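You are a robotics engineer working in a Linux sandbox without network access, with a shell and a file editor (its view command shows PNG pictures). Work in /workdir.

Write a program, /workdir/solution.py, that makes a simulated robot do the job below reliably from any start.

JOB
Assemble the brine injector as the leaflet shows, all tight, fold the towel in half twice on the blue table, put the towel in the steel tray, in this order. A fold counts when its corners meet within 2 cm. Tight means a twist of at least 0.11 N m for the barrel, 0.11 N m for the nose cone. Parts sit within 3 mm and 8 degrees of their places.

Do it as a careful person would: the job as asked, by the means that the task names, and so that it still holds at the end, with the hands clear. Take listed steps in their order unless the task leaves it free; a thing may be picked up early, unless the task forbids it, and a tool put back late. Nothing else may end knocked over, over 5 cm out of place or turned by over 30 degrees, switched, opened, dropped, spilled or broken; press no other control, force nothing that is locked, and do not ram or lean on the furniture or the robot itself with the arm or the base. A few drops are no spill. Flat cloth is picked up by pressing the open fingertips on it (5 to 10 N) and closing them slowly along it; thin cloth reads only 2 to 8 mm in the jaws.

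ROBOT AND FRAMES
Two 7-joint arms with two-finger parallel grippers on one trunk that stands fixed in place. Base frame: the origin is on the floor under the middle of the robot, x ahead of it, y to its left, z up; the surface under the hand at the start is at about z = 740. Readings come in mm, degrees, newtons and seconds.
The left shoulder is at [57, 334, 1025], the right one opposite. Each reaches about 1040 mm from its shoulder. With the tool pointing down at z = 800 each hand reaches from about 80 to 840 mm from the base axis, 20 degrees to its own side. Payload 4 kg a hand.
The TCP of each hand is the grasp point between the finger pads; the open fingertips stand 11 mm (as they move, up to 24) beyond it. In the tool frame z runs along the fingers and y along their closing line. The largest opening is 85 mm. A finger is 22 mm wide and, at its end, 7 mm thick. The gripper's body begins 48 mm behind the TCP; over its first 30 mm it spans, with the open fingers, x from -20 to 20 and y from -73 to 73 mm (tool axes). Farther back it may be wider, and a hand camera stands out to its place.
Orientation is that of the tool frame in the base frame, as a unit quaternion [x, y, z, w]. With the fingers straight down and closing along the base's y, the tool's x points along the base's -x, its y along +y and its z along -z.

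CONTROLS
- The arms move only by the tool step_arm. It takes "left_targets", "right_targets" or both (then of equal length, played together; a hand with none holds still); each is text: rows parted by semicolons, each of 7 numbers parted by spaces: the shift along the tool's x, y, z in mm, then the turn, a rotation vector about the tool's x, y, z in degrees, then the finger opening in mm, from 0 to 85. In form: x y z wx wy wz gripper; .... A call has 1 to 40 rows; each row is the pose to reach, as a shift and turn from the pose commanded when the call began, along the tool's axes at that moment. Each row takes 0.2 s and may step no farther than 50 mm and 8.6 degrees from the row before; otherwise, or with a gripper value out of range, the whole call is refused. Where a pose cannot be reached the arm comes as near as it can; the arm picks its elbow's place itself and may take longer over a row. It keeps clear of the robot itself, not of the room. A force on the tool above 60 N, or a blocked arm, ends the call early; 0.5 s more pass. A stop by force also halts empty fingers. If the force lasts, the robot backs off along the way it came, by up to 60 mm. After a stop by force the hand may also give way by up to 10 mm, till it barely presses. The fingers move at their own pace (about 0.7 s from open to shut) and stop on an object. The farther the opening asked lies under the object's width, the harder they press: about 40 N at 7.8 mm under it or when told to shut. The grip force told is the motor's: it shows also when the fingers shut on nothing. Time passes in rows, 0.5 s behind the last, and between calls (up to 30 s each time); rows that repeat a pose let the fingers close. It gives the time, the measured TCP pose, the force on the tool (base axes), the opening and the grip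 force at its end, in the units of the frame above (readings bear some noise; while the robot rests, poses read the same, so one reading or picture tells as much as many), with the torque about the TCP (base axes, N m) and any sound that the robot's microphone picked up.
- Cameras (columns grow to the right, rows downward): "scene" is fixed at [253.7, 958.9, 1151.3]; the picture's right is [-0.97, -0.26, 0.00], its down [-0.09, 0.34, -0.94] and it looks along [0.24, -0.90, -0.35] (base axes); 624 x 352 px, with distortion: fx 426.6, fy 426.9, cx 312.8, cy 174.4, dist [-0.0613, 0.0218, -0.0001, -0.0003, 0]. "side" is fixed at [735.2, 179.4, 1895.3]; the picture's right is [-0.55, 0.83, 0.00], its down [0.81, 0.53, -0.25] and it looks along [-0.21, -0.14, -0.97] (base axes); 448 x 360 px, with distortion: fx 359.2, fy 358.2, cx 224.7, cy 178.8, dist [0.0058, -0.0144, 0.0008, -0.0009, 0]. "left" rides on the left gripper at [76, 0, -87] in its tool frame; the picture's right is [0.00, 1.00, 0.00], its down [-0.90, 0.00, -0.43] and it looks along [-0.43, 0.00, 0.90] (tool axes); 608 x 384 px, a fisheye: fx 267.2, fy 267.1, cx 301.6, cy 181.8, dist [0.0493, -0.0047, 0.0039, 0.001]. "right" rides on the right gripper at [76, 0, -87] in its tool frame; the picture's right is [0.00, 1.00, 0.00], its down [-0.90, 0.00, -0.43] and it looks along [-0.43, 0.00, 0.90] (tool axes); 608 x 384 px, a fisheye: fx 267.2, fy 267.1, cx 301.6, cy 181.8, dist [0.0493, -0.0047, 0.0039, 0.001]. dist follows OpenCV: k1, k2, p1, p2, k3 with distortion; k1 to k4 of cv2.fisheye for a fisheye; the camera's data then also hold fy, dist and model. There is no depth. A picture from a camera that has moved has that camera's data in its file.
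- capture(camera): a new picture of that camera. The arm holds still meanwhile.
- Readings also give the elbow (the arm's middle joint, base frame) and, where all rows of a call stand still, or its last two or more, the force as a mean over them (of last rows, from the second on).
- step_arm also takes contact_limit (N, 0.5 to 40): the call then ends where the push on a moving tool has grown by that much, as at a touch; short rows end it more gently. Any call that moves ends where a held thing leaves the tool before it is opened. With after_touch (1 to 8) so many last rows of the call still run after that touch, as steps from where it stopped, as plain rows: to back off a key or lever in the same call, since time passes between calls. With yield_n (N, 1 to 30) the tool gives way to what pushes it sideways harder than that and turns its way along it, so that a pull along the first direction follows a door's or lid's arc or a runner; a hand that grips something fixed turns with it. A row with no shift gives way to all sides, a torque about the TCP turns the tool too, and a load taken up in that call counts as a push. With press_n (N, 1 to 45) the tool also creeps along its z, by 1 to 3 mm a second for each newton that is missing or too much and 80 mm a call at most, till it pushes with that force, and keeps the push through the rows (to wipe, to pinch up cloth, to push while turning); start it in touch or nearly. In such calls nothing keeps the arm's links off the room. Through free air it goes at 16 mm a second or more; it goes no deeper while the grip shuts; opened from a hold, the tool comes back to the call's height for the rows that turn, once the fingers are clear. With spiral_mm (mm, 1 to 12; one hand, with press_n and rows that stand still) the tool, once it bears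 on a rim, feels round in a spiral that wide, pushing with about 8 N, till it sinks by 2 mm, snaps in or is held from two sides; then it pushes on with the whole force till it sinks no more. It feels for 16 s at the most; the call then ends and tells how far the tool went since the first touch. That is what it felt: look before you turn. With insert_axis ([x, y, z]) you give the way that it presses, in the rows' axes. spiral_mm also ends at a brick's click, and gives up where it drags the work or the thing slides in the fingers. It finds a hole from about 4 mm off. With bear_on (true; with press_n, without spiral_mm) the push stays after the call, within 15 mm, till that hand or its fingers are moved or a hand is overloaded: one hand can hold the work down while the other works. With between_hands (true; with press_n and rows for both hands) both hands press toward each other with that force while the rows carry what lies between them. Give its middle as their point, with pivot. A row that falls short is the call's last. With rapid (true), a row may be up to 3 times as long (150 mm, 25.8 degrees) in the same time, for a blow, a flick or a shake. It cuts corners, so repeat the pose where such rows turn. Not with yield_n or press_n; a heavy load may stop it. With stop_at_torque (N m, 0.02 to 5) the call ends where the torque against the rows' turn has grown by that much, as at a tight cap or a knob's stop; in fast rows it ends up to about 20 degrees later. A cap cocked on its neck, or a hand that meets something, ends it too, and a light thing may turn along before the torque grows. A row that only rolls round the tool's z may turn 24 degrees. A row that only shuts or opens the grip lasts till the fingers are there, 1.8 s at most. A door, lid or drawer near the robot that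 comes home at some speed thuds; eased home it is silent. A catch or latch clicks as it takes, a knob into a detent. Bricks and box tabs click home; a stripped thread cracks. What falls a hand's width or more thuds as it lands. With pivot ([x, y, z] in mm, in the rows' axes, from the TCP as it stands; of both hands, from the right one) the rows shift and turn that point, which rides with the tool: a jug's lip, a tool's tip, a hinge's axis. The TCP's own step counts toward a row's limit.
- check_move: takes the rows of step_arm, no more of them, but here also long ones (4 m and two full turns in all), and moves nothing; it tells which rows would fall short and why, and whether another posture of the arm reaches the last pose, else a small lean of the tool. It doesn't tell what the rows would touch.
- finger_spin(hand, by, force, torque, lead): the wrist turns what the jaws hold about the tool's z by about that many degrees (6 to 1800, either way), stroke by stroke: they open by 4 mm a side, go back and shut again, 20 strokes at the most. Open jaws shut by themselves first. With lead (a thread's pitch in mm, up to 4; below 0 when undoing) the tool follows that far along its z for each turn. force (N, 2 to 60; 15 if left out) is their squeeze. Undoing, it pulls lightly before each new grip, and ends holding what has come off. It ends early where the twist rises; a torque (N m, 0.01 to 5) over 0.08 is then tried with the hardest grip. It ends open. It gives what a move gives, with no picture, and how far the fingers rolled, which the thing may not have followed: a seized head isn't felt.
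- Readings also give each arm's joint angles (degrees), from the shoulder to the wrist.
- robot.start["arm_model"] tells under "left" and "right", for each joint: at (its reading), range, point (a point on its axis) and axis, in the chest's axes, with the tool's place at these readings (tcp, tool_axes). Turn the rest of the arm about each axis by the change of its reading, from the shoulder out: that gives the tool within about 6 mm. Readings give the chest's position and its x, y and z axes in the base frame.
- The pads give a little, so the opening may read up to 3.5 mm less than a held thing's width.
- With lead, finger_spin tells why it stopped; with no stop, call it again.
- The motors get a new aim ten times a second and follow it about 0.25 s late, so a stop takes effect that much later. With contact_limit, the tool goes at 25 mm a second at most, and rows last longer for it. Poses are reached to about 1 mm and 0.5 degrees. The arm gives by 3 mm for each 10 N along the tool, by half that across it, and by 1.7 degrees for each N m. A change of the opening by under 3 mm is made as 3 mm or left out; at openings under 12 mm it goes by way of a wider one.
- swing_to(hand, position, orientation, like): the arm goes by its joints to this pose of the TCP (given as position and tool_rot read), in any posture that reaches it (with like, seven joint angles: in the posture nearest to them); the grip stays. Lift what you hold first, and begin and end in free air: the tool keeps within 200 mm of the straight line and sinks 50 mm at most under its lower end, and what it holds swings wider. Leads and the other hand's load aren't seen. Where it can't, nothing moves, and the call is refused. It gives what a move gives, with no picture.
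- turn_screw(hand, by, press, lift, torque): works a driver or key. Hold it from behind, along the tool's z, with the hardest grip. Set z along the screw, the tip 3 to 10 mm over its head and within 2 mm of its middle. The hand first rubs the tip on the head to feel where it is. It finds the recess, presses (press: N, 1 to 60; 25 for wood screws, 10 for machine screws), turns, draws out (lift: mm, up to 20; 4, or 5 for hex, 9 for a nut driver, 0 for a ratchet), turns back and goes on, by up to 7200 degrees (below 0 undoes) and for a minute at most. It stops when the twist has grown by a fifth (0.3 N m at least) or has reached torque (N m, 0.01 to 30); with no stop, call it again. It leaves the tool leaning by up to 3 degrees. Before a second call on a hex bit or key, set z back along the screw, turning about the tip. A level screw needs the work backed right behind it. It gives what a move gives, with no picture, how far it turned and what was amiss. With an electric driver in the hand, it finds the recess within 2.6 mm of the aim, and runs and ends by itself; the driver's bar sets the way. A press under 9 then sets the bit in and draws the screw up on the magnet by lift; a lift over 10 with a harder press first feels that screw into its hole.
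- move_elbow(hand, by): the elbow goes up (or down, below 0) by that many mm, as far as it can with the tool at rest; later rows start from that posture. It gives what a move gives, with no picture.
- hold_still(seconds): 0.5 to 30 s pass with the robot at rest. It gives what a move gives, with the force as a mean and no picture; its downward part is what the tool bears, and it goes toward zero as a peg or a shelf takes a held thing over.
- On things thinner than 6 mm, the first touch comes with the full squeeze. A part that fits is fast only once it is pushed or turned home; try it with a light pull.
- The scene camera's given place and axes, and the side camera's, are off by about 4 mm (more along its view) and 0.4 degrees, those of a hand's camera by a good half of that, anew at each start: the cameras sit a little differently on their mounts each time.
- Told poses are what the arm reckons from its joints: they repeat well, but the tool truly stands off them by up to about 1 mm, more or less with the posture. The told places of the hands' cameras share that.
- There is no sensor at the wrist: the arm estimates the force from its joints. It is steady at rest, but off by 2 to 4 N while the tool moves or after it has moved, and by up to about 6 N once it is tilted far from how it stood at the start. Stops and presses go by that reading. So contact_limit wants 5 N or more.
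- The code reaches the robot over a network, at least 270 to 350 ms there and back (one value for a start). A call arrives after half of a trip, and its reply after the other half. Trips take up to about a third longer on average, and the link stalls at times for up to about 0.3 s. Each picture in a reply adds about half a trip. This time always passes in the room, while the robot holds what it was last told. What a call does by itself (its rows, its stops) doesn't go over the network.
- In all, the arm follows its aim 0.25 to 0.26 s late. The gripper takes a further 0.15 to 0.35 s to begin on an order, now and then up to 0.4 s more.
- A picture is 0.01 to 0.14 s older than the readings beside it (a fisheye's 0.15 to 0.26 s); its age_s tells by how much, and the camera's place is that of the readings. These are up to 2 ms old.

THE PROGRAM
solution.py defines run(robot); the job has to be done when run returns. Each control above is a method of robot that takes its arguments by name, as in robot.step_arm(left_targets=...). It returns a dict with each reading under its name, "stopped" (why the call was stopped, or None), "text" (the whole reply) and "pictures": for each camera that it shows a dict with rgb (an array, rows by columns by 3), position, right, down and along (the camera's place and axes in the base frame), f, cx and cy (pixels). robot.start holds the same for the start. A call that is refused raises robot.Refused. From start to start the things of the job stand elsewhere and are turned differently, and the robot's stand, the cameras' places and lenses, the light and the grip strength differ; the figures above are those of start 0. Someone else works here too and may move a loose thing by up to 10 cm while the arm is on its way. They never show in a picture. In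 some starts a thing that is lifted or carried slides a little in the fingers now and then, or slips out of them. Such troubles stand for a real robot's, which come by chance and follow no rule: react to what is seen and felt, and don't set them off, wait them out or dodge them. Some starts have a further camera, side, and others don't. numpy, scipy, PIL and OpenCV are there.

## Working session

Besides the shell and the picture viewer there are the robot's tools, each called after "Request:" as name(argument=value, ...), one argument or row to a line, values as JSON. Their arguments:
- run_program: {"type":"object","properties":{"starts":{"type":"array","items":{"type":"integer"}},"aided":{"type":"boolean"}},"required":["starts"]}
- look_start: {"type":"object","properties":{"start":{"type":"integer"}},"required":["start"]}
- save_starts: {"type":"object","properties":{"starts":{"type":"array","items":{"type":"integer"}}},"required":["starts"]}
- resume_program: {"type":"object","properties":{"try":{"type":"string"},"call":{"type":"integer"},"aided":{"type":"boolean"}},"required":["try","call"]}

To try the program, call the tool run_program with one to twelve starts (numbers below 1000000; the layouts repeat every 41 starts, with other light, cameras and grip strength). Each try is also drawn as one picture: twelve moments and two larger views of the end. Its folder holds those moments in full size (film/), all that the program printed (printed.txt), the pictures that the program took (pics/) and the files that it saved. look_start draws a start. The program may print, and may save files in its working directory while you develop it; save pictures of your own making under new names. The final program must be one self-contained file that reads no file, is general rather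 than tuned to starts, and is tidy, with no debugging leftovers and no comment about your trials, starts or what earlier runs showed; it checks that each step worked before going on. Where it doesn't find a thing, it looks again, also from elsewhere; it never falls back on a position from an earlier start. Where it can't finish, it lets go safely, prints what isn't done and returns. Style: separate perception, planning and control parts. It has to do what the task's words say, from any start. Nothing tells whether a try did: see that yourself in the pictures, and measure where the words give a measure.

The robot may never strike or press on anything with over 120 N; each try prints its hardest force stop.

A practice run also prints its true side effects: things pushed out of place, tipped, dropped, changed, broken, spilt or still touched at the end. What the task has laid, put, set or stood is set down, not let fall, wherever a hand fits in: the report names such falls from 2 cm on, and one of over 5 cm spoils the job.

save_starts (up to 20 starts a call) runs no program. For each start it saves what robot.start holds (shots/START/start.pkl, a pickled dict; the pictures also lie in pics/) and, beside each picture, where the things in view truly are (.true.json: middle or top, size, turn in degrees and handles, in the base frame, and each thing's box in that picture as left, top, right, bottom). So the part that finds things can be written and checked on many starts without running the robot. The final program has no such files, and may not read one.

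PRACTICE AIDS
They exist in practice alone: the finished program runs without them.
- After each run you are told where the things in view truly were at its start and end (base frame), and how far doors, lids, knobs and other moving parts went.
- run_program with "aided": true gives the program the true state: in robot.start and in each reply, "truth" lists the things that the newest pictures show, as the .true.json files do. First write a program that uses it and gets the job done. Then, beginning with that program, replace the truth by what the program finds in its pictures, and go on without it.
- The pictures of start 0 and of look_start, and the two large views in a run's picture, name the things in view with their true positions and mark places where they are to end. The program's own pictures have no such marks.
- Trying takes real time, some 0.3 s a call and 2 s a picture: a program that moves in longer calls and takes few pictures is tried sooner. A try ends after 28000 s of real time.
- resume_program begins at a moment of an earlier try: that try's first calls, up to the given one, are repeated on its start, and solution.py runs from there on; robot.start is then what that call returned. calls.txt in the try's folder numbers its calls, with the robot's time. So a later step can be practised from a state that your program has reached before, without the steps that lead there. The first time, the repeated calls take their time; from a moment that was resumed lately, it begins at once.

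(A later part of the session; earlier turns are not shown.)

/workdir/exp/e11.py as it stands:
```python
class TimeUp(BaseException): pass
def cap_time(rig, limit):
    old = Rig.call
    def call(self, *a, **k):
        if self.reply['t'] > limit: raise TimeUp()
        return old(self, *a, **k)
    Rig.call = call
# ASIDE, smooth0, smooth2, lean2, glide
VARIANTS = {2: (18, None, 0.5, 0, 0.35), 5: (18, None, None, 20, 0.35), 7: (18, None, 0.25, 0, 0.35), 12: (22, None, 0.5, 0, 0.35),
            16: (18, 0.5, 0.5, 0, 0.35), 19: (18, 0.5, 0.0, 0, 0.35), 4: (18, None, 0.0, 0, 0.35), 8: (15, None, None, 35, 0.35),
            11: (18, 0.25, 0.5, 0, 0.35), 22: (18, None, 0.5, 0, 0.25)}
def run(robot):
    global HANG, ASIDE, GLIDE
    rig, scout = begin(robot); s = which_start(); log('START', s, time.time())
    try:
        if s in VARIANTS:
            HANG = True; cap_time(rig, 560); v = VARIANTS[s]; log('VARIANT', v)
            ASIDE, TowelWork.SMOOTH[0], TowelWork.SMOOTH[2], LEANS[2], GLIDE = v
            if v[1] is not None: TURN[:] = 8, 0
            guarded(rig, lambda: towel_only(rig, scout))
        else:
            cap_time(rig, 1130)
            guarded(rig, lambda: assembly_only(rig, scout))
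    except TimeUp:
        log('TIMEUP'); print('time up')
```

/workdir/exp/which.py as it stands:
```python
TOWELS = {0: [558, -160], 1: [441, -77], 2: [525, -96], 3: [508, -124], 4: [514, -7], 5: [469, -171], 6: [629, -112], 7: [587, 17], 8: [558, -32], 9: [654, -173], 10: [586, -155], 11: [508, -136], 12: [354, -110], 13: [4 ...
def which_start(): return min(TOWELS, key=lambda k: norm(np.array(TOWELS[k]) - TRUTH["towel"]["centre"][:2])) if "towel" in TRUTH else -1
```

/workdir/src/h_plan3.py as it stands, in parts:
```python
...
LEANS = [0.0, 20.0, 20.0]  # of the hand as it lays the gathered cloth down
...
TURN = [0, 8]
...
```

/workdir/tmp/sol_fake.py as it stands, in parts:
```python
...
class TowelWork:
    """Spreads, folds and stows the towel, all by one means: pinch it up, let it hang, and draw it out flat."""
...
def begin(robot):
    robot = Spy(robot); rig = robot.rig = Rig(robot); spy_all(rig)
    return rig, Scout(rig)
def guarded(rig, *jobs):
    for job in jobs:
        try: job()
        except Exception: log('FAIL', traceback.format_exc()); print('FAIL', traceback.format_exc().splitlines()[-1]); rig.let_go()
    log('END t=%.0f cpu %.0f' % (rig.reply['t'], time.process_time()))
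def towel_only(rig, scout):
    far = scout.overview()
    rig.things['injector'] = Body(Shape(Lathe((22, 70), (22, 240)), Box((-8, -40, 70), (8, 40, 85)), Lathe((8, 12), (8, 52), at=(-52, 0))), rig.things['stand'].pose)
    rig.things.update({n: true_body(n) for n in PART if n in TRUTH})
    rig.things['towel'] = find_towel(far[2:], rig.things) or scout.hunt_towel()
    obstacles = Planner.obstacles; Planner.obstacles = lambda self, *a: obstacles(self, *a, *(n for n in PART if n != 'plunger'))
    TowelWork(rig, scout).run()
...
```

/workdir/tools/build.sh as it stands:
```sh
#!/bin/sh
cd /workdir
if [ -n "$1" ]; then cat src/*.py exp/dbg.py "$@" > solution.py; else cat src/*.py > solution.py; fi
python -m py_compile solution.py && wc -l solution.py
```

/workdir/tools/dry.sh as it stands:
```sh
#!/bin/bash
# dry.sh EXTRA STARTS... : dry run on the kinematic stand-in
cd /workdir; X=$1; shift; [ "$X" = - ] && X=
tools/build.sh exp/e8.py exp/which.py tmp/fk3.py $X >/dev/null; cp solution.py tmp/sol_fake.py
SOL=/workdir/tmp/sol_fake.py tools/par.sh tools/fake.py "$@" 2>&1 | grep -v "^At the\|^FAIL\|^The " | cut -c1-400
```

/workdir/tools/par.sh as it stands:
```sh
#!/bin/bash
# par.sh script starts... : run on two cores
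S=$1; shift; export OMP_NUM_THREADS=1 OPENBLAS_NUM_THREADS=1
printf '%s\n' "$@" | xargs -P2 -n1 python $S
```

```bash
cd /workdir && cat src/l_towel.py && cat src/h_plan3.py
```

```text
# ---------------------------------------------------------------------------
# Control: the towel
# ---------------------------------------------------------------------------

class TowelWork:
    """Spreads, folds and stows the towel, all by one means: pinch it up, let it hang, and draw it out flat."""

    PRESSES, RELEASES, SMOOTH = [7, 10, 10], [32, 32, 80], [None, None, None]  # by the number of folds made

    def __init__(self, rig, scout):
        self.rig, self.scout, self.floor = rig, scout, Floor(rig.things)
        self.spot, self.long = rig.things["towel"].pose.p, Y
        self.folds, self.spine, self.last, self.wary, self.setbacks, self.thickness = [], X, [], True, 0, 0.0

    def run(self):
        for attempt in range(24):
            try:
                if self.advance(min(max(attempt - 6, 0) + 3 * self.setbacks, 8)):
                    return
            except Trouble as trouble:
                print(f"At the towel: {trouble}")
                self.setbacks += 1
                self.rig.let_go()
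        raise Failure("the towel could not be folded and stowed")

    def advance(self, variety):
        """Look at the towel and do what it needs next; tells whether nothing was left to do."""
        things = self.rig.things
        if len(self.folds) == 2:
            self.scout.find_again("tray", find_tray)
        outline = self.inspect()
        stowed = len(self.folds) == 2 and outline.share_in(things["tray"]) > 0.5
        if self.folds and not outline.shows_fold(*self.folds[-1], 45 * stowed):
            self.folds = []
        if len(self.folds) == 2 and outline.share_in(things["tray"]) > 0.97:
            return True
        if len(self.folds) == 2:
            options = stowings(things["tray"], outline, self.spine)
        elif self.folds:
            options = second_folds(self.floor, outline, self.spine, self.folds[0])
        else:
            options = (first_folds(self.floor, outline, self.spine) + stretchings(self.floor, outline)
                       + shakings_out(self.floor, outline, self.last))
        for option in options:
            option.cost += variety * self.rig.chance.random()
        done = self.handle(options, outline)
        if done and done.folded:
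            self.folds.append(done.folded)
        return False

    def inspect(self):
        """The towel's outline, seen from above."""
        rig = self.rig
        for distance in (380 if self.folds else 460, 460, 500, 540):
            angles = lattice(range(0, 360, 15), (-10, 0, 10, -25))
            poses = [viewpoint(self.spot, distance, down(bearing(self.long) + 90 + yaw, pitch), 15) for yaw, pitch in angles]
            costs = np.abs(angles[:, 1] + 10) / 10 + np.abs(wrap(angles[:, 0], 90)) / 10 + np.abs(wrap(angles[:, 0], 180)) / 30
            rig.lead(rig.right, rig.choices(rig.right, poses, costs), 85, rig.aside(rig.left, self.spot))
            outline = Outline(rig.look(rig.right), rig.things, self.spot)
            rig.things["towel"] = outline.body(45) if outline.area else self.scout.hunt_towel()
            shift, self.spot = norm(rig.things["towel"].pose.p - self.spot), rig.things["towel"].pose.p
            if outline.area and (shift < 90 or outline.free.mean() > 0.95):
                return outline
        raise Trouble("the towel is not to be seen in full")

    def handle(self, options, outline):
        """Carry out the best of these options; returns it if the cloth was held to the end."""
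        rig, opening = self.rig, min(SWEEPS[len(self.folds)] + 12 * self.setbacks, 85)
        option, courses = plan_handling(rig.planner, options, opening)
        if courses is None:
            raise Trouble("the hands can't get at the towel")
        arms = [course.arm for course in courses]
        if len(courses) == 1:
            stops, idle = list(zip(courses[0].way, courses[0].joints)), rig.other(arms[0])
            nearest = max((pose.p for pose in courses[0].way), key=lambda point: idle.kinematics.outward * point[1])
            rig.lead(arms[0], stops[:1], opening, rig.aside(idle, nearest), stops[::3])
        elif not rig.travel_both({c.arm: (c.poses[0], c.joints[0]) for c in courses}, dict.fromkeys(arms, opening)):
            raise Trouble("the arms are in each other's way")
        if self.wary and (outline.likeness_near(option.nips[-1].point, rig.look(arms[-1])) or 1) < 0.45:
            self.wary = False
            return None
        self.wary = True
        held = self.pinch(courses, opening) and self.lay(option, courses)
        rig.follow({arm: [arm.pose @ Pose(-55 * Z)] for arm in arms}, step=12)
        self.setbacks, self.last = 0 if held else self.setbacks + 1, []
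        if held:
            self.spine, self.spot = option.way, vec(*option.end[:2], TABLE_Z) - (option.hang.drop / 2 - 15) * option.way
            self.long = self.spine if option.hang.drop > option.hang.span + 20 else np.cross(Z, self.spine)
            self.last = abreast(option.end - 10 * option.way, option.way, option.hang.span, 0, len(arms))
        return option if held else None

    def pinch(self, courses, opening):
        """Gather the cloth up between the fingers and lift it a little. Unless all its layers come up, smooth it out again."""
        rig, widths = self.rig, np.linspace(opening, 0, round(opening / 6) + 1)
        starts = {c.arm: c.poses[1].shifted((fingertip(opening) - 13) * Z) for c in courses}
        rig.follow({arm: [pose] for arm, pose in starts.items()}, step=15, rest=0)
        rig.play({arm: [(pose, width) for width in (*[opening] * 8, *widths, 0)] for arm, pose in starts.items()},
                 press_n=self.PRESSES[len(self.folds)])
        pressed = {arm: arm.pose for arm in starts}
        if self.draw(courses, slice(2, 3), 12):
            self.thickness = self.thickness if self.folds else min(arm.width for arm in starts)
            return True
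        rig.follow({arm: [pose.shifted(4 * Z)] for arm, pose in pressed.items()}, step=10, rest=0)
        rig.play({arm: [(arm.aim, width) for width in (0, 0, *widths[-3::-1])] for arm in starts}, press_n=5)
        return False

    def lay(self, option, courses):
        """Let the cloth hang, draw it out and open the fingers; tells whether they held it to the end."""
        rig, arms = self.rig, [course.arm for course in courses]
        held = not option.hang.slack or self.draw(courses, slice(3, 4), 25) and self.tauten(option, courses)
        held = held and self.draw(courses, slice(3, 5), 25) and self.draw(courses, slice(5, -1), 18)
        if not held:
            rig.follow({arm: [arm.pose.shifted((TABLE_Z + 45 - arm.pose.p[2]) * Z)] for arm in arms}, step=20, contact_limit=8)
        share = self.SMOOTH[len(self.folds)]
        if held and share is not None:
            sweep = SWEEPS[len(self.folds)]
            rig.play({arm: [(arm.aim.shifted((fingertip(width) - fingertip(0) - 9) * Z + share * width * option.way), width)
                            for width in (*[0] * 7, *np.linspace(0, sweep, round(sweep / 6) + 1))] for arm in arms}, press_n=5)
        else:
            rig.play({arm: [(arm.aim, width) for width in range(16, self.RELEASES[len(self.folds)] + 1, 16)] for arm in arms})
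        return held

    def tauten(self, option, courses):
        """Move the hands apart till the cloth is taut between them, and fit the rest of their courses to that span."""
        def line():
            first, second = (course.arm.pose @ (fingertip(0) * Z) for course in courses)
            return second - first

        shift = (WIDEST - norm(line())) / 2 * unit(line() * [1, 1, 0])
        self.rig.follow({c.arm: [c.arm.aim.shifted(sign * shift)] for c, sign in zip(courses, (-1, 1))}, step=4, rest=0, contact_limit=6)
        option.hang = Hang.by_corners(norm(line()) - 6)
        for course, nips in zip(courses, zip(*option.stages())):
            course.poses[3:-1] = [nip.tool(*course.stance) for nip in nips[3:]]
        return min(course.arm.width for course in courses) > 0.9

    def draw(self, courses, stages, step):
        """Run through some stages; tells whether each hand still has the cloth, and more than one layer of a folded one."""
        stopped = self.rig.follow({course.arm: course.poses[stages] for course in courses}, step=step)
        return not stopped and min(course.arm.width for course in courses) > (1.25 * self.thickness if self.folds else 0.9)


# ---------------------------------------------------------------------------
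# Planning: how to handle the towel
# ---------------------------------------------------------------------------

ASIDE = 18.0  # of a nip from the cloth's edge, across the closing line
SWEEPS = [42.0, 80.0, 80.0]  # the opening from which the fingers gather the cloth, by the number of folds in it
LEANS = [0.0, 20.0, 20.0]  # of the hand as it lays the gathered cloth down
GLIDE = 0.35  # the slope on which the hanging cloth is brought down, so that its end trails from the first touch
TURN = [0, 8]
WIDEST = 325.0  # how far apart two corners are pulled at most


@dataclasses.dataclass
class Nip:
    """Where the fingertips hold the cloth. They close along the outward direction; the hand leans that way."""

    point: np.ndarray
    outward: np.ndarray
    lean: float = 0.0

    def tool(self, side, pitch):
        R = turn(np.cross(Z, self.outward), self.lean) @ down(bearing(self.outward) + 90 * side, pitch)
        return Pose(self.point - fingertip(0) * R[:, 2] + 11 * abs(math.sin(math.radians(pitch))) * Z, R)

    def shifted(self, shift):
        return Nip(self.point + shift, self.outward)


def front_of(nips):
    return nips[0].outward if len(nips) == 1 else unit(np.cross(nips[1].point - nips[0].point, Z))


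def abreast(middle, outward, span, lean=0.0, count=2):
    """Nips side by side, from the right to the left of the outward direction."""
    return [Nip(middle + k * span * np.cross(Z, outward), outward, lean) for k in ((-0.5, 0.5) if count == 2 else (0,))]


@dataclasses.dataclass
class Hang:
    """How the cloth hangs from its nips: their span, and its drop below them, give or take the doubt."""

    span: float
    drop: float
    doubt: float = 12.0
    slack: bool = False  # the span is the most that it can be; the true one has to be felt

    @classmethod
    def by_corners(cls, span):
        return cls(span, float(np.interp(span, (150, 240, 300, WIDEST), (335, 309, 249, 235))), 22)


@dataclasses.dataclass
class Handling:
    """Lifting the cloth by some nips till it hangs free, then drawing it out one way, and a little along the table, to an end."""

    nips: list
    hang: Hang
    way: np.ndarray
    end: np.ndarray
    slip: float
    leans: tuple
    clearance: float
    cost: float = 0.0
    folded: tuple = ()  # if it makes a fold: the length of the spine, and the depth from there to the open edge

    def stages(self):
        """The nips over the cloth, on it, lifted, with it hanging, carried over, round the first touch, and at the end."""
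        nips, way, (span, drop, doubt, slack) = self.nips, self.way, dataclasses.astuple(self.hang)
        outward, middle, gap = front_of(nips), np.mean([nip.point for nip in nips], axis=0), norm(nips[0].point - nips[-1].point)
        touch, glide = self.end - (drop + self.slip) * way + drop * Z, way / GLIDE - Z
        top, early = touch - doubt * glide, min(max(drop - 190, 0) / 220, 0.5)
        hanging = middle + early * (top - middle) * [1, 1, 0] + ((1 - early / 4) * drop + self.clearance) * Z
        later = [(top + max(self.clearance - doubt, 1) * Z, self.leans[0]), (top, self.leans[0]),
                 (touch + (doubt + 8) * glide, self.leans[0]), (self.end + 10 * Z, self.leans[1])]
        return [[nip.shifted(70 * Z + unit(nip.point - middle) * max(90 - gap / 2, 0)) for nip in nips], nips,
                [nip.shifted(40 * Z) for nip in nips],
                abreast(hanging, turn(Z, early * wrap(bearing(way) - bearing(outward))) @ outward,
                        np.clip(gap - 15, 140, 215) if slack else span, 0, len(nips)),
                *(abreast(point, way, span, lean, len(nips)) for point, lean in later)]


@dataclasses.dataclass
class Course:
    """One hand's share in handling the cloth: a pose for each stage, and one drawn back."""

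    arm: Arm
    stance: tuple
    poses: list
    way: list  # the same in shorter steps, each with its joint angles and the room that the arm takes up
    joints: np.ndarray
    cost: float
    bulk: np.ndarray


def courses_for(planner, arm, nips, opening, counts):
    """The ways in which one arm can take these nips, stage by stage."""
    courses, rise = [], level_under(nips[1].point, planner.things) - TABLE_Z
    nips = [nips[0], nips[1].shifted((rise + 6 * (rise > 0)) * Z), *nips[2:]]
    for side, pitch in itertools.product((1, -1), (0, 14, -14, 26)):
        poses = [nip.tool(side, pitch) for nip in nips]
        poses.append(poses[-1] @ Pose(-55 * Z))
        way = [poses[0], *through(poses, counts)]
        joints, strain = planner.posture(arm, way)
        if joints is None:
            continue
        balls = [placed_at(hand_balls(width), part) for width, part in ((opening, way[:counts[0] + 1]), (20, way[counts[0]:]))]
        room = min(gaps(b, planner.obstacles("table", "towel"), 25).min() for b in balls)
        if room > 5:
            cost = strain + abs(pitch) / 14 + 4 * shortfall(room, 25) + np.abs(joints[0] - arm.joints).max() / 150
            courses.append(Course(arm, (side, pitch), poses, way, joints, cost, arm.bulk(way, joints, 20)))
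    return courses


def plan_handling(planner, options, opening):
    """The cheapest of these handlings that the arms can do, and its courses, one for each nip."""
    best, least, patience = (None, None), np.inf, 10
    for option in sorted(options, key=lambda option: option.cost):
        patience -= least < np.inf
        if option.cost >= least - 2 or not patience:
            break
        hands = list(zip(*option.stages()))
        counts = [*paces([[nip.tool(1, 0) for nip in nips] for nips in hands], 60, 20), 1]
        for arms in itertools.permutations(planner.arms, len(hands)):
            for courses in itertools.product(*(courses_for(planner, *pair, opening, counts) for pair in zip(arms, hands))):
                total = option.cost + sum(course.cost for course in courses)
                if total < least and len(courses) == 2:
                    room = apart(courses[0].bulk, courses[1].bulk).min()
                    total += 4 * shortfall(room, 45) if room > 12 else np.inf
                if total < least:
                    best, least = (option, courses), total
    return best


class Floor:
    """How unwelcome the towel is at each spot of the table's front part, where it lies and where it is swept along."""

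    STEP = 6.0

    def __init__(self, things):
        self.table, self.stand = things["table top"].pose, things["stand"].pose.p
        self.spots = np.stack(np.meshgrid(*(np.arange(*ends, self.STEP) for ends in ((-540, 300), (-600, 500))), [0], indexing="ij"), -1)[:, :, 0]
        brink = shortfall(np.maximum(self.spots[..., 0] + 365, 0), 45)
        self.lying, self.swept = 1.8 * brink, 0.2 * brink
        for name, lying, swept, margin in (("stand", 0, 7, 20), ("leaflet", 1, 1.5, 25), ("tray", 4, 0.6, 12), ("board", 1, 1, 20)):
            corners = self.table.inverse() @ (things[name].pose @ things[name].shape.vertices) - self.spots[0, 0]
            free = cv2.fillConvexPoly(np.ones(brink.shape, np.uint8), cv2.convexHull(np.int32(corners[:, 1::-1] / self.STEP + 0.5)), 0)
            near = shortfall(self.STEP * np.float64(cv2.distanceTransform(free, cv2.DIST_L2, 5)), margin)
            self.lying, self.swept = self.lying + lying * near, self.swept + swept * near
        self.home = np.zeros(3)
        self.place = functools.cache(self.place)
        self.home = self.place(0, 300, 360, 0, 0)[0]

    def place(self, yaw, length, width, slip, pull=1.0):
        """The middle of the best place for a rectangle that is drawn this way, the last of it along the table, and its cost."""
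        offsets = lattice(*[np.arange(-60, 61) * self.STEP] * 2, [0]) @ self.table.R.T
        along, across = offsets @ heading(yaw), np.abs(offsets @ heading(yaw + 90)) < width / 2
        lying, swept = across & (np.abs(along) < length / 2), across & (np.abs(along + slip / 2) < (length + slip) / 2)
        cost = sum(cv2.filter2D(layer, -1, np.float64(weights.reshape(121, 121)), borderType=cv2.BORDER_REPLICATE)
                   for layer, weights in ((self.lying, lying), (self.swept, swept))) * self.STEP ** 2 / 2500
        spots = self.table @ self.spots
        cost += pull * (np.linalg.norm(spots - self.home, axis=-1) / 100) ** 2
        cost += (np.maximum(spots[..., 0] + offsets[swept, 0].max() - 680, 0) / 50) ** 2
        cost += (np.maximum(220 - spots[..., 0] - offsets[swept, 0].min(), 0) / 30) ** 2
        cost[(self.spots[..., 0] > -80) | (np.abs(self.spots[..., 1]) > 200)] = np.inf
        best = np.unravel_index(cost.argmin(), cost.shape)
        return spots[best], float(cost[best])


def layings(floor, nips, hang, width, cost, folds=0, folded=()):
    """Options for laying the cloth out anew on the table, with the outward side of the nips ahead."""
    options, length = [], 20 * round((hang.drop + SWEEPS[folds]) / 20)
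    for way, (extra, stint) in itertools.product(map(heading, range(0, 360, 30)), ((40, 0), (15, 1.5))):
        slip = (hang.doubt + 8) * (1 / GLIDE - 1) + extra
        middle, crowding = floor.place(bearing(way), length, width, slip + hang.doubt)
        end = middle + way * (hang.drop / 2 - SWEEPS[folds] / 5)
        for lean in (0, 30, 55)[:1 + (hang.drop > 200) + (hang.drop > 300)]:
            option = Handling(nips, hang, way, end, slip, (lean, LEANS[folds]), 20 if hang.drop > 380 else 35, 0, folded)
            track = np.array([[nip.point for nip in stage] for stage in option.stages()[1:]])
            nearness = shortfall(np.linalg.norm((np.linspace(track[:-1], track[1:], 5) - floor.stand)[..., :2], axis=-1).min() - 55, 55)
            askew = abs(way[0] * way[1]) * (8 if len(nips) > 1 and hang.drop > 200 else 2)
            option.cost = cost + crowding + askew + (angle_between(front_of(nips), way) + lean) / 60 + 10 * nearness + stint
            options.append(option)
    return options


def turned_round(nips):
    return [Nip(nip.point, -nip.outward) for nip in nips[::-1]]


def nips_on(weave, axis, across, ends):
    """Nips at the two ends of a line along an axis of the weave; their outward side is that of the higher places."""
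    frames = [weave.frame(np.roll((along, across), axis)) for along in ends]
    nips = [Nip(vec(*frame[0, :2], TABLE_Z), unit(frame[2 - axis])) for frame in frames]
    return nips if np.cross(nips[1].point - nips[0].point, Z) @ nips[0].outward > 0 else nips[::-1]


def stretchings(floor, outline):
    """Options for lifting the towel by a long line of its weave, a hem at best. It is turned over as it is laid."""
    lines = []
    for weave, axis, end in itertools.product(outline.weaves, (0, 1), (0, 1)):
        size = TOWEL if len(weave.cells) > 20 else np.roll(vec(*TOWEL[::-1]), axis)
        for across, first, last in weave.strips(axis):
            inside, missing = abs(across - end * weave.last[1 - axis]) - 0.5, STRIPES[axis] - 1 - (last - first)
            hem = min(weave.hems[1 - axis, end] * STRIPES[axis] / (last - first), 1) if inside < 1 else 0
            nips = nips_on(weave, axis, across + (end - 0.5) / 2, (first + 0.08, last - 0.08))
            drop = math.hypot(size[1 - axis] - (inside + 0.75) * CELL.min() - taken_up(0), ASIDE + missing * CELL[axis])
            hang = Hang(0.99 * (last - first - 0.16) * size[axis] / STRIPES[axis], min(drop, 400), 18)
            if last - first > 2 and inside < weave.last[1 - axis] / 2:
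                lines.append((16 + 4.5 * missing + 8 * (1 - hem) + 1.5 * inside, nips if end else turned_round(nips), hang, TOWEL[axis] + 20))
    return [option for cost, nips, *rest in sorted(lines, key=lambda line: line[0])[:3]
            for option in layings(floor, turned_round(nips), *rest, cost + TURN[0]) + layings(floor, nips, *rest, cost + TURN[1])]


def shakings_out(floor, outline, last):
    """Options for lifting the towel by one of its corners or by two. Where it was last held, a corner may lie hidden."""
    def held_last(nip):
        return any(norm((nip.point - other.point)[:2]) < 55 for other in last)

    corners = [(trust, Nip(vec(*point[:2], TABLE_Z) + 36 * inward, inward)) for trust, point, inward in outline.corners()[:5]]
    distances = np.linalg.norm(outline.points - outline.points.mean(0), axis=1)
    options = [option for trust, nip in corners[:3] for option in layings(
        floor, [nip] if TURN[1] else turned_round([nip]), Hang(0, 403, 20), 250, 49 - 14 * trust + 6 * held_last(nip)
        - 10 * (norm(nip.point - outline.points.mean(0)) + 36) / distances.max())]
    corners += [(0.65, nip) for nip in last if outline.value("cloth", nip.point[None, None]) > 0.5]
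    pairs = []
    for (first_trust, first), (second_trust, second) in itertools.combinations(corners, 2):
        gap, front = norm(first.point - second.point), front_of([first, second])
        if 105 < gap < 320 and not (held_last(first) and held_last(second)):
            nips = [Nip(nip.point, nip.outward * (1 if nip.outward @ front > 0 else -1)) for nip in (first, second)]
            pairs.append((60 - 27 * (first_trust + second_trust) + max(gap - 220, 0) / 12, nips))
    slack = dataclasses.replace(Hang.by_corners(240), span=WIDEST, slack=True)
    return options + [option for cost, nips in sorted(pairs, key=lambda pair: pair[0])[:3]
                      for pair in (nips, turned_round(nips)) for option in layings(floor, pair, slack, 360, cost)]


def taken_up(folds):
    """How much cloth on each side of a nip is gathered between the fingers."""
    return SWEEPS[folds] / 2 - 5


def halvings(floor, nips, spine, depth, cost, folds):
    """Options for folding the cloth along the line through two nips, by lifting it there and laying it down doubled."""
    hang = Hang(0.995 * (spine - 2 * ASIDE), depth - taken_up(folds))
    return [option for pair in (nips, turned_round(nips)) for option in layings(floor, pair, hang, spine + 20, cost, folds, (spine, depth))]


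def first_folds(floor, outline, drawn):
    """The middle line is found by counting stripes from a hem. The edge by which the towel was drawn may be turned in."""
    options = []
    for weave, axis in itertools.product(outline.weaves[:1], (0, 1)):
        hidden, step = (STRIPES - 1 - weave.last)[1 - axis], unit(weave.frame(weave.last / 2)[2 - axis])
        hems = weave.hems[1 - axis] + vec(0.25, -0.25) * (step @ drawn)
        across = (STRIPES[1 - axis] - 1) / 2 - hidden * hems.argmax()
        ends = ASIDE / CELL[axis] - 0.5, STRIPES[axis] - 0.5 - ASIDE / CELL[axis]
        seen = all(np.abs(weave.cells - np.roll((along, across), axis)).max(1).min() < 0.6 for along in ends)
        sure = hidden == 0 or 0 < hidden < 3 and np.ptp(hems) > 0.35 and hems.max() > 0.7
        if seen and sure and weave.last[axis] == STRIPES[axis] - 1 and np.ptp(outline.points @ step) > TOWEL[1 - axis] - 50:
            rows = STRIPES[1 - axis] - 1 - (hidden > 0) - (hidden > 0)
            cost = 1.2 * max(rows * weave.last[axis] - len(weave.cells), 0) + 8 * (2 - weave.hems[axis].sum()) - 5 * axis
            options += halvings(floor, nips_on(weave, axis, across, ends), TOWEL[axis], TOWEL[1 - axis] / 2, cost, 0)
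    return options


def nips_by_spine(outline, spine, folds, span=0.0):
    """Nips behind that edge of the folded towel which faces this way, and how far the cloth would hang from them."""
    pose, *sizes, _ = outline.rectangle()
    outward, size = max(((sign * pose.R[:, i], size) for i, size in enumerate(sizes) for sign in (1, -1)),
                        key=lambda side: side[0] @ spine)
    inset = SWEEPS[folds] / 2 + 10
    return abreast(pose.p + (size / 2 - inset) * outward, outward, span, 0, 1 + (span > 0)), size - inset - taken_up(folds)


def second_folds(floor, outline, spine, sizes):
    """Options for the second fold; the last resort is to lay the towel elsewhere by the spine of its first."""
    pose, (length, width) = outline.rectangle()[0], sizes
    nips, drop = nips_by_spine(outline, spine, 1, length - 2 * ASIDE)
    return (halvings(floor, abreast(pose.p, pose.R[:, 0], width - 2 * ASIDE), width, length / 2, 0, 1)
            + layings(floor, nips, Hang(length - 2 * ASIDE, drop), length + 20, 25, 1))


def stowings(tray, outline, spine):
    """Options for drawing the folded towel into the tray by the spine of its last fold."""
    nips, drop = nips_by_spine(outline, spine, 2)
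    ways = [(sign * tray.pose.R[:, i], 3.0 * i) for i in (0, 1) for sign in (1, -1)]
    return [Handling(nips, Hang(0, drop, 10), way, tray.pose.p + (drop / 2 - 15) * way + 8 * Z, 35, (0, LEANS[2]), 60,
                     cost + angle_between(nips[0].outward, way) / 60) for way, cost in ways]
```

```bash
cd /workdir && time tools/dry.sh tmp/fk4.py 2 5 7 12 | tail -40; cat tmp/fk4.py; cat tmp/fk3.py
```

```text
2 sim 129 cpu 6.0 swings 0 set()
5 sim 171 cpu 9.7 swings 0 set()
7 sim 146 cpu 6.2 swings 0 set()
12 sim 135 cpu 6.3 swings 0 set()
def run(robot):
    rig, scout = begin(robot)
    guarded(rig, lambda: towel_only(rig, scout))
exec(open('/workdir/tmp/fk2.py').read())
def pickle_dump(*a): pass
pickle = type('P', (), {'dump': staticmethod(pickle_dump)})
def find_furniture(views):
    T = TRUTH; t = np.array(T['blue table']['top']); b = T['drying board']
    l = T.get('leaflet', {'yaw': -90, 'centre': t + [130, 10, 0]}); R = turn(Z, wrap(l['yaw'] + 90, 180))
    th = {'table top': Body(TABLE_TOP, Pose(t)), 'stand': Body(STAND, Pose(t + [-50, 245, 0]), colour='white'), 'board': Body(BOARD, on_table(*b['centre'][:2], b['yaw'] + 90)),
          'tray': Body(TRAY, on_table(*T['tray'].get('top', T['tray'].get('centre'))[:2], T['tray']['yaw'])), 'leaflet': Body(LEAFLET, Pose(vec(*l['centre'][:2], 740) - R @ vec(96, 0, 0), R @ LEAFLET_LEAN))}
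    th["leaflet's foot"] = Body(LEAFLET_FOOT, Pose(th['leaflet'].pose.p, R))
    CLOTH.update(pose=on_table(*T['towel']['centre'][:2], 37 * SEED), size=(230, 220), cut=(-10, -120)[SEED % 2]); CLOTH['tray'] = th['tray']
    return {n: (b, 1) for n, b in th.items()}
def find_tray(views): return CLOTH['tray'], 1
def camera_mount(*a): return Pose(np.zeros(3))
def refine(body, *a, **k): return body, 1
def find_towel(*a): return heap_round(np.array(TRUTH['towel']['centre']) + 95 * Lathe.CIRCLE, 55)
def search(part, *a): return true_body(part.name), 0.9
def recognise(part, views, spot, things, reach): return things[part.name], 0.9
class Evidence:
    def __init__(self, view, part, things): self.part = part
def match(*a): return 0.9
Scout.mind_board = lambda self, view: True
class StandViews:
    known = []
    def __init__(self, views, things, part, pose): self.things, self.part = things, part
    def mouth(self): return self.things['stand'].pose @ vec(self.part.place, 0, self.part.entry)
    def held(self, pose, tool): return self.part.at(pose)
    def seated(self, pose): return self.part.at(pose), 0.9
_take, _bring, _release, _press = Assembly.take, Assembly.bring, Assembly.release, Assembly.press
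def take(self, step): self.rig.robot.robot.grip = step.pick.hold.width; self.part = step.part; return _take(self, step)
def release(self, arm, access): _release(self, arm, access); self.rig.robot.robot.grip = 2.5
def bring(self, pose, step, limit=6):
    low = TABLE_Z + self.part.seat + 1 - pose.p[2]
    _bring(self, pose.shifted(max(low, 0) * Z), step, limit); return low > 0
def press(self, clicks): self.rig.clicks += (SEED % 2 == 0 or not self.hand.load)
Assembly.take, Assembly.bring, Assembly.release, Assembly.press = take, bring, release, press
_pinch = TowelWork.pinch
def pinch(self, *a): self.rig.robot.robot.grip = self.rig.robot.robot.cloth = 2.2 + 1.3 * len(self.folds); return _pinch(self, *a)
TowelWork.pinch = pinch
_handle2 = TowelWork.handle
def handle(self, options, outline):
    r = _handle2(self, options, outline)
    if r and len(self.folds) == 2: CLOTH.update(pose=Pose(CLOTH['tray'].pose.p * [1, 1, 0] + [0, 0, 740], CLOTH['pose'].R))
    return r
TowelWork.handle = handle
real	0m16.752s
user	0m28.545s
sys	0m0.679s
```

```bash
cd /workdir && time tools/dry.sh - 0 1 | tail -40
```

```text
1 sim 752 cpu 26.8 swings 0 set()
0 sim 689 cpu 32.2 swings 0 set()
real	0m32.601s
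user	0m57.809s
sys	0m1.274s
```

```bash
cd /workdir && cat tmp/fk2.py | head -60; cat exp/e8.py
```

```text
CLOTH={}
def render(pic,F):
    if not CLOTH: return pic["rgb"]
    v=View(pic); px=np.stack(np.meshgrid(np.arange(608),np.arange(384)),-1); P=v.on_level(px,742); q=CLOTH['pose'].inverse()@P; L,W=CLOTH['size']
    im=np.zeros((384,608,3))+v.table_colour; white=v.table_colour/TABLE_BLUE*0.85
    inside=(np.abs(q[...,0])<L/2)&(np.abs(q[...,1])<W/2)
    if CLOTH['cut']: inside&=(q[...,0]+q[...,1]<CLOTH['cut'])
    cell=CELL if CLOTH.get('long',L>W) else CELL[::-1]
    st=(np.abs((q[...,:2]+(L/2,W/2))%cell-cell/2)<4).any(-1)
    im[inside]=white; im[inside&st]=white*(0.85,0.3,0.3)
    return np.clip(im,0,255).astype(np.uint8)
_h=TowelWork.handle
def _handle(self,options,outline):
    n=len(self.folds)
    r=_h(self,options,outline)
    if r:
        span=r.hang.span
        size=(r.folded[1]+4,r.folded[0]+4) if r.folded else (self.folds[-1][1]+4,self.folds[-1][0]+4) if n else (290,350) if span>270 else (350,290)
        CLOTH.update(pose=on_table(*self.spot[:2],bearing(self.spine)),size=size,cut=0)
    return r
TowelWork.handle=_handle
def tb(n):
    t = TRUTH[n]; return 'truth %s t%d y%d z%s' % (t['centre'], t['tilt'], t['yaw'], t['foot_top_z'])
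def tw():
    t = TRUTH['towel']; c = np.array(t['own_corners'])
    return 'own %s open %s top %s' % ((c - [0, 0, 740]).astype(int).tolist(), t['lies_open'], t['top_z'] - 740), 'gaps', sorted(int(norm(a - b)) for a, b in itertools.combinations(c, 2)), {k: v for k, v in t.items() if k not in ('name', 'centre', 'corners', 'own_corners', 'lies_open', 'top_z', 'box')} or ''
def safe(f, *a):
    try: return f(*a)
    except Exception as e: return '-'
def wrap_method(owner, name, before=None, after=None):
    old = owner[name] if isinstance(owner, dict) else getattr(owner, name)
    def new(*a, **k):
        try: before and before(*a, **k)
        except Exception: log('SPYERR', traceback.format_exc())
        t0 = time.process_time()
        r = old(*a, **k); CPU[0] = time.process_time() - t0
        try: after and after(r, *a, **k)
        except Exception: log('SPYERR', traceback.format_exc())
        return r
    if isinstance(owner, dict): owner[name] = new
    else: setattr(owner, name, new)
CPU = [0]
def tag(t): TAG[0] = t
def spy_all(rig):
    G = globals(); now = lambda: 't=%.0f' % rig.reply['t']
    real_print = print
    G['print'] = lambda *a, **k: real_print(*a, **k) if k else (real_print(*a), log('PRINT', *a))
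    wrap_method(Scout, 'survey', lambda s: tag('survey'), lambda r, s: [log('SURVEY', now(), n, b.middle, b.axis, safe(tb, n)) for n, b in s.things.items() if n in PART or n == 'stand'])
    wrap_method(G, 'search', None, lambda r, p, *a: log('SEARCH', p.name, r[0] and r[0].middle, '%.2f' % r[1], 'cpu %.1f' % CPU[0], safe(tb, p.name)))
    wrap_method(G, 'find_furniture', None, lambda r, v: log('FURN', [(n, b.pose.p[:2].round().tolist(), round(float(s), 2)) for n, (b, s) in r.items()]))
    wrap_method(G, 'find_tray', None, lambda r, v: log('TRAY', r[0].pose.p, '%.0f %.2f' % (bearing(r[0].pose.R[:, 0]), r[1]), TRUTH.get('tray', {}).get('top')))
    wrap_method(Scout, 'hunt', lambda s, p, spot: (tag(p.name + ' hunt'), log('HUNT', p.name, spot, safe(tb, p.name))))
    wrap_method(Assembly, 'persist', lambda s, p, aim: (tag(p.name + ' look'), log('=====', p.name, aim, now())))
    wrap_method(G, 'plan_step', None, lambda r, *a: log('STEP', 'cpu %.1f' % CPU[0], r and ' '.join(map(str, (r.arm.name, r.part.name, r.kind, r.pick.hold.slant, 'hold', r.pick.hold.tool.p, 'costs', np.array([r.pick.hold.cost, r.pick.cost, r.place.cost]), 'open', r.pick.opening, r.place.opening, 'pick z', r.pick.tool.R[:, 2], 'place z', r.place.tool.R[:, 2])))))
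    scores = []
    wrap_method(G, 'recognise', None, lambda r, *a: scores.append(r[1]))
    wrap_method(G, 'match', None, lambda r, e, b, reaches: len(reaches) == 1 and log('SEEN', e[0].part.name, b.middle, b.axis, 'scores %.2f %.2f' % (scores[-1], r), safe(tb, e[0].part.name)))
    wrap_method(Assembly, 'take', lambda s, step: tag(step.part.name + ' take'), lambda r, s, step: log('TAKEN', 'width %.1f' % step.arm.width))
    wrap_method(Assembly, 'line_up', lambda s, p, place: tag(p.name + ' align'), lambda r, s, p, place: log('MOUTH', r and r.p))
    wrap_method(StandViews, 'held', None, lambda r, s, pose, tool: log('HELD', s.part.name, r.middle, r.axis, 'change', (tool.inverse() @ r.middle) - (tool.inverse() @ (pose @ s.part.shape.middle)), rotvec(tool.R.T @ r.pose.R @ pose.R.T @ tool.R), 'off', s.mouth() - r.pose.p, 'known', [round(getattr(k, 'support', -1), 2) for k in s.known], 'cpu %.1f' % CPU[0], safe(tb, s.part.name)))
    wrap_method(Assembly, 'bring', None, lambda r, s, *a: log('   bottom', (s.hand.pose @ s.hand.load.pose).p - TABLE_Z * Z, 'TOUCH' * bool(r)))
    wrap_method(Assembly, 'insert', lambda s, p, m: tag(p.name + ' insert'), lambda r, s, p, m: log('INSERT', r, (s.hand.pose @ s.hand.load.pose).p - TABLE_Z * Z))
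    wrap_method(Assembly, 'press', None, lambda r, s, c: log('PRESSED', 'clicks', rig.clicks - c, s.hand.load and s.held_pose().p - TABLE_Z * Z))
    wrap_method(Assembly, 'press_down', lambda s, p, *a: (tag(p.name + ' pressdown'), log('PRESS DOWN')))
    wrap_method(Assembly, 'feel_for_way', lambda s, p, m: log('CAUGHT'), lambda r, s, p, m: log('FELT', r and r.p - m.p))
    wrap_method(Scout, 'mind_board', None, lambda r, *a: r or log('BOARD MOVED'))
    wrap_method(Assembly, 'spin', None, lambda r, s, *a: log('SPIN', r, {k: v for k, v in rig.reply.items() if not k.startswith(('left', 'right', 'chest', 'truth', 'text', 'pic'))}))
    wrap_method(Assembly, 'check', lambda s, p, seat: tag(p.name + ' done'))
    wrap_method(StandViews, 'seated', None, lambda r, s, pose: log('SEATED', s.part.name, r[0].pose.p - TABLE_Z * Z, 'rise %.1f' % (r[0].pose.p[2] - pose.p[2]), 'sup %.2f' % r[1], safe(tb, s.part.name)))
    def looked(o, s):
        log('LOOK', now(), 'folds', len(s.folds), 'area %.2f' % (o.area / 101500), 'rect %.0f %.0f %.2f' % o.rectangle()[1:], 'weaves', [(len(w.cells), w.last.astype(int).tolist(), w.hems.round(1).tolist()) for w in o.weaves[:2]], *safe(tw))
    wrap_method(TowelWork, 'inspect', lambda s: tag('inspect%d' % len(s.folds)), looked)
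    def planned(r, *a):
        option, courses = r; tag('pre')
        if courses: log('PLAN', '%.1fs' % CPU[0], 'optcost %.1f' % option.cost, 'fold', np.array(option.folded), 'span %.0f' % (-norm(option.nips[0].point - option.nips[1].point) if option.hang.slack else option.hang.span), 'drop %.0f' % option.hang.drop, 'lean %.0f' % option.leans[0], 'front %.0f way %.0f' % (bearing(front_of(option.nips)), bearing(option.way)), [(c.arm.name, round(float(c.cost), 1), c.poses[1].p.round().tolist(), round(angle_between(c.poses[1].R[:, 2], -Z))) for c in courses], 'nips', [n.point[:2].round().tolist() for n in option.nips])
    wrap_method(G, 'plan_handling', None, planned)
    def drawn(r, s, courses, stages, step):
        log('DRAW', stages.start, r, [c.arm.width for c in courses])
        if HANG and stages.start == 3 and stages.stop == 5 and courses[0].poses[5].p[2] < 950:
            tag('hang%d' % len(s.folds)); rig.robot.capture(camera='scene'); log('HANG', *safe(tw))
    wrap_method(TowelWork, 'tauten', None, lambda r, s, o, c: log('TAUT', r, '%.0f' % o.hang.span))
    wrap_method(Outline, 'corners', None, lambda r, s: log('CORNERS', [(round(float(t), 2), p[:2].round().tolist()) for t, p, _ in r[:4]]))
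    wrap_method(TowelWork, 'draw', None, drawn)
    wrap_method(Outline, 'likeness_near', None, lambda r, *a: log('LIKE', r))
HANG = False
def begin(robot):
    robot = Spy(robot); rig = robot.rig = Rig(robot); spy_all(rig)
    return rig, Scout(rig)
def guarded(rig, *jobs):
    for job in jobs:
        try: job()
        except Exception: log('FAIL', traceback.format_exc()); print('FAIL', traceback.format_exc().splitlines()[-1]); rig.let_go()
    log('END t=%.0f cpu %.0f' % (rig.reply['t'], time.process_time()))
def towel_only(rig, scout):
    far = scout.overview()
    rig.things['injector'] = Body(Shape(Lathe((22, 70), (22, 240)), Box((-8, -40, 70), (8, 40, 85)), Lathe((8, 12), (8, 52), at=(-52, 0))), rig.things['stand'].pose)
    rig.things.update({n: true_body(n) for n in PART if n in TRUTH})
    rig.things['towel'] = find_towel(far[2:], rig.things) or scout.hunt_towel()
    obstacles = Planner.obstacles; Planner.obstacles = lambda self, *a: obstacles(self, *a, *(n for n in PART if n != 'plunger'))
    TowelWork(rig, scout).run()
def assembly_only(rig, scout):
    scout.survey(); Assembly(rig, scout).run()
def run(robot):
    rig, scout = begin(robot)
    guarded(rig, lambda: assembly_only(rig, scout), lambda: TowelWork(rig, scout).run())
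```

```bash
cd /workdir && cat > tmp/fk5.py <<'EOF'
_sh, _st, _ff = shakings_out, stretchings, first_folds
CNT=[0]
def first_folds(*a):
    CNT[0]+=1
    return [] if CNT[0]==1 else _ff(*a)
def stretchings(*a): return [] if CNT[0]==1 else _st(*a)
def shakings_out(floor, outline, last):
    o=_sh(floor, outline, last)
    p=[x for x in o if x.hang.slack]
    import sys; print('pairs', len(p), len(o), file=sys.stderr)
    return p if CNT[0]==1 and p else o
_t=TowelWork.tauten
def tauten(self,o,c):
    r=_t(self,o,c); import sys; print('taut', r, o.hang, file=sys.stderr); return r
TowelWork.tauten=tauten
TowelWork.SMOOTH[:]=0.5,None,0.5; TURN[:]=8,0; LEANS[2]=0
def run(robot):
    rig, scout = begin(robot)
    guarded(rig, lambda: towel_only(rig, scout))
EOF
time tools/dry.sh tmp/fk5.py 2 5 7 12 | tail -40
```

```text
pairs 0 216
pairs 432 648
pairs 432 648
pairs 432 648
5 sim 179 cpu 10.5 swings 0 set()
pairs 0 216
pairs 432 648
taut True Hang(span=318.99532697808263, drop=238.36261689227373, doubt=22, slack=False)
pairs 432 648
taut True Hang(span=318.9871833844488, drop=238.36717730470866, doubt=22, slack=False)
FAKE: out of reach right [484.1 317.1 765.4]
FAKE: out of reach right [470.8 317.1 818.8]
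7 sim 196 cpu 10.4 swings 0 set()
pairs 432 648
pairs 432 648
FAKE: out of reach right [ 739.4 -267.3 1069.8]
2 sim 148 cpu 25.2 swings 0 set()
taut True Hang(span=318.98633845951383, drop=238.36765046267226, doubt=22, slack=False)
pairs 432 648
12 sim 158 cpu 12.1 swings 0 set()
real	0m34.122s
user	0m58.101s
sys	0m0.830s
```

```bash
cd /workdir && tools/build.sh exp/e8.py exp/which.py exp/e11.py
```

```text
3214 solution.py
```

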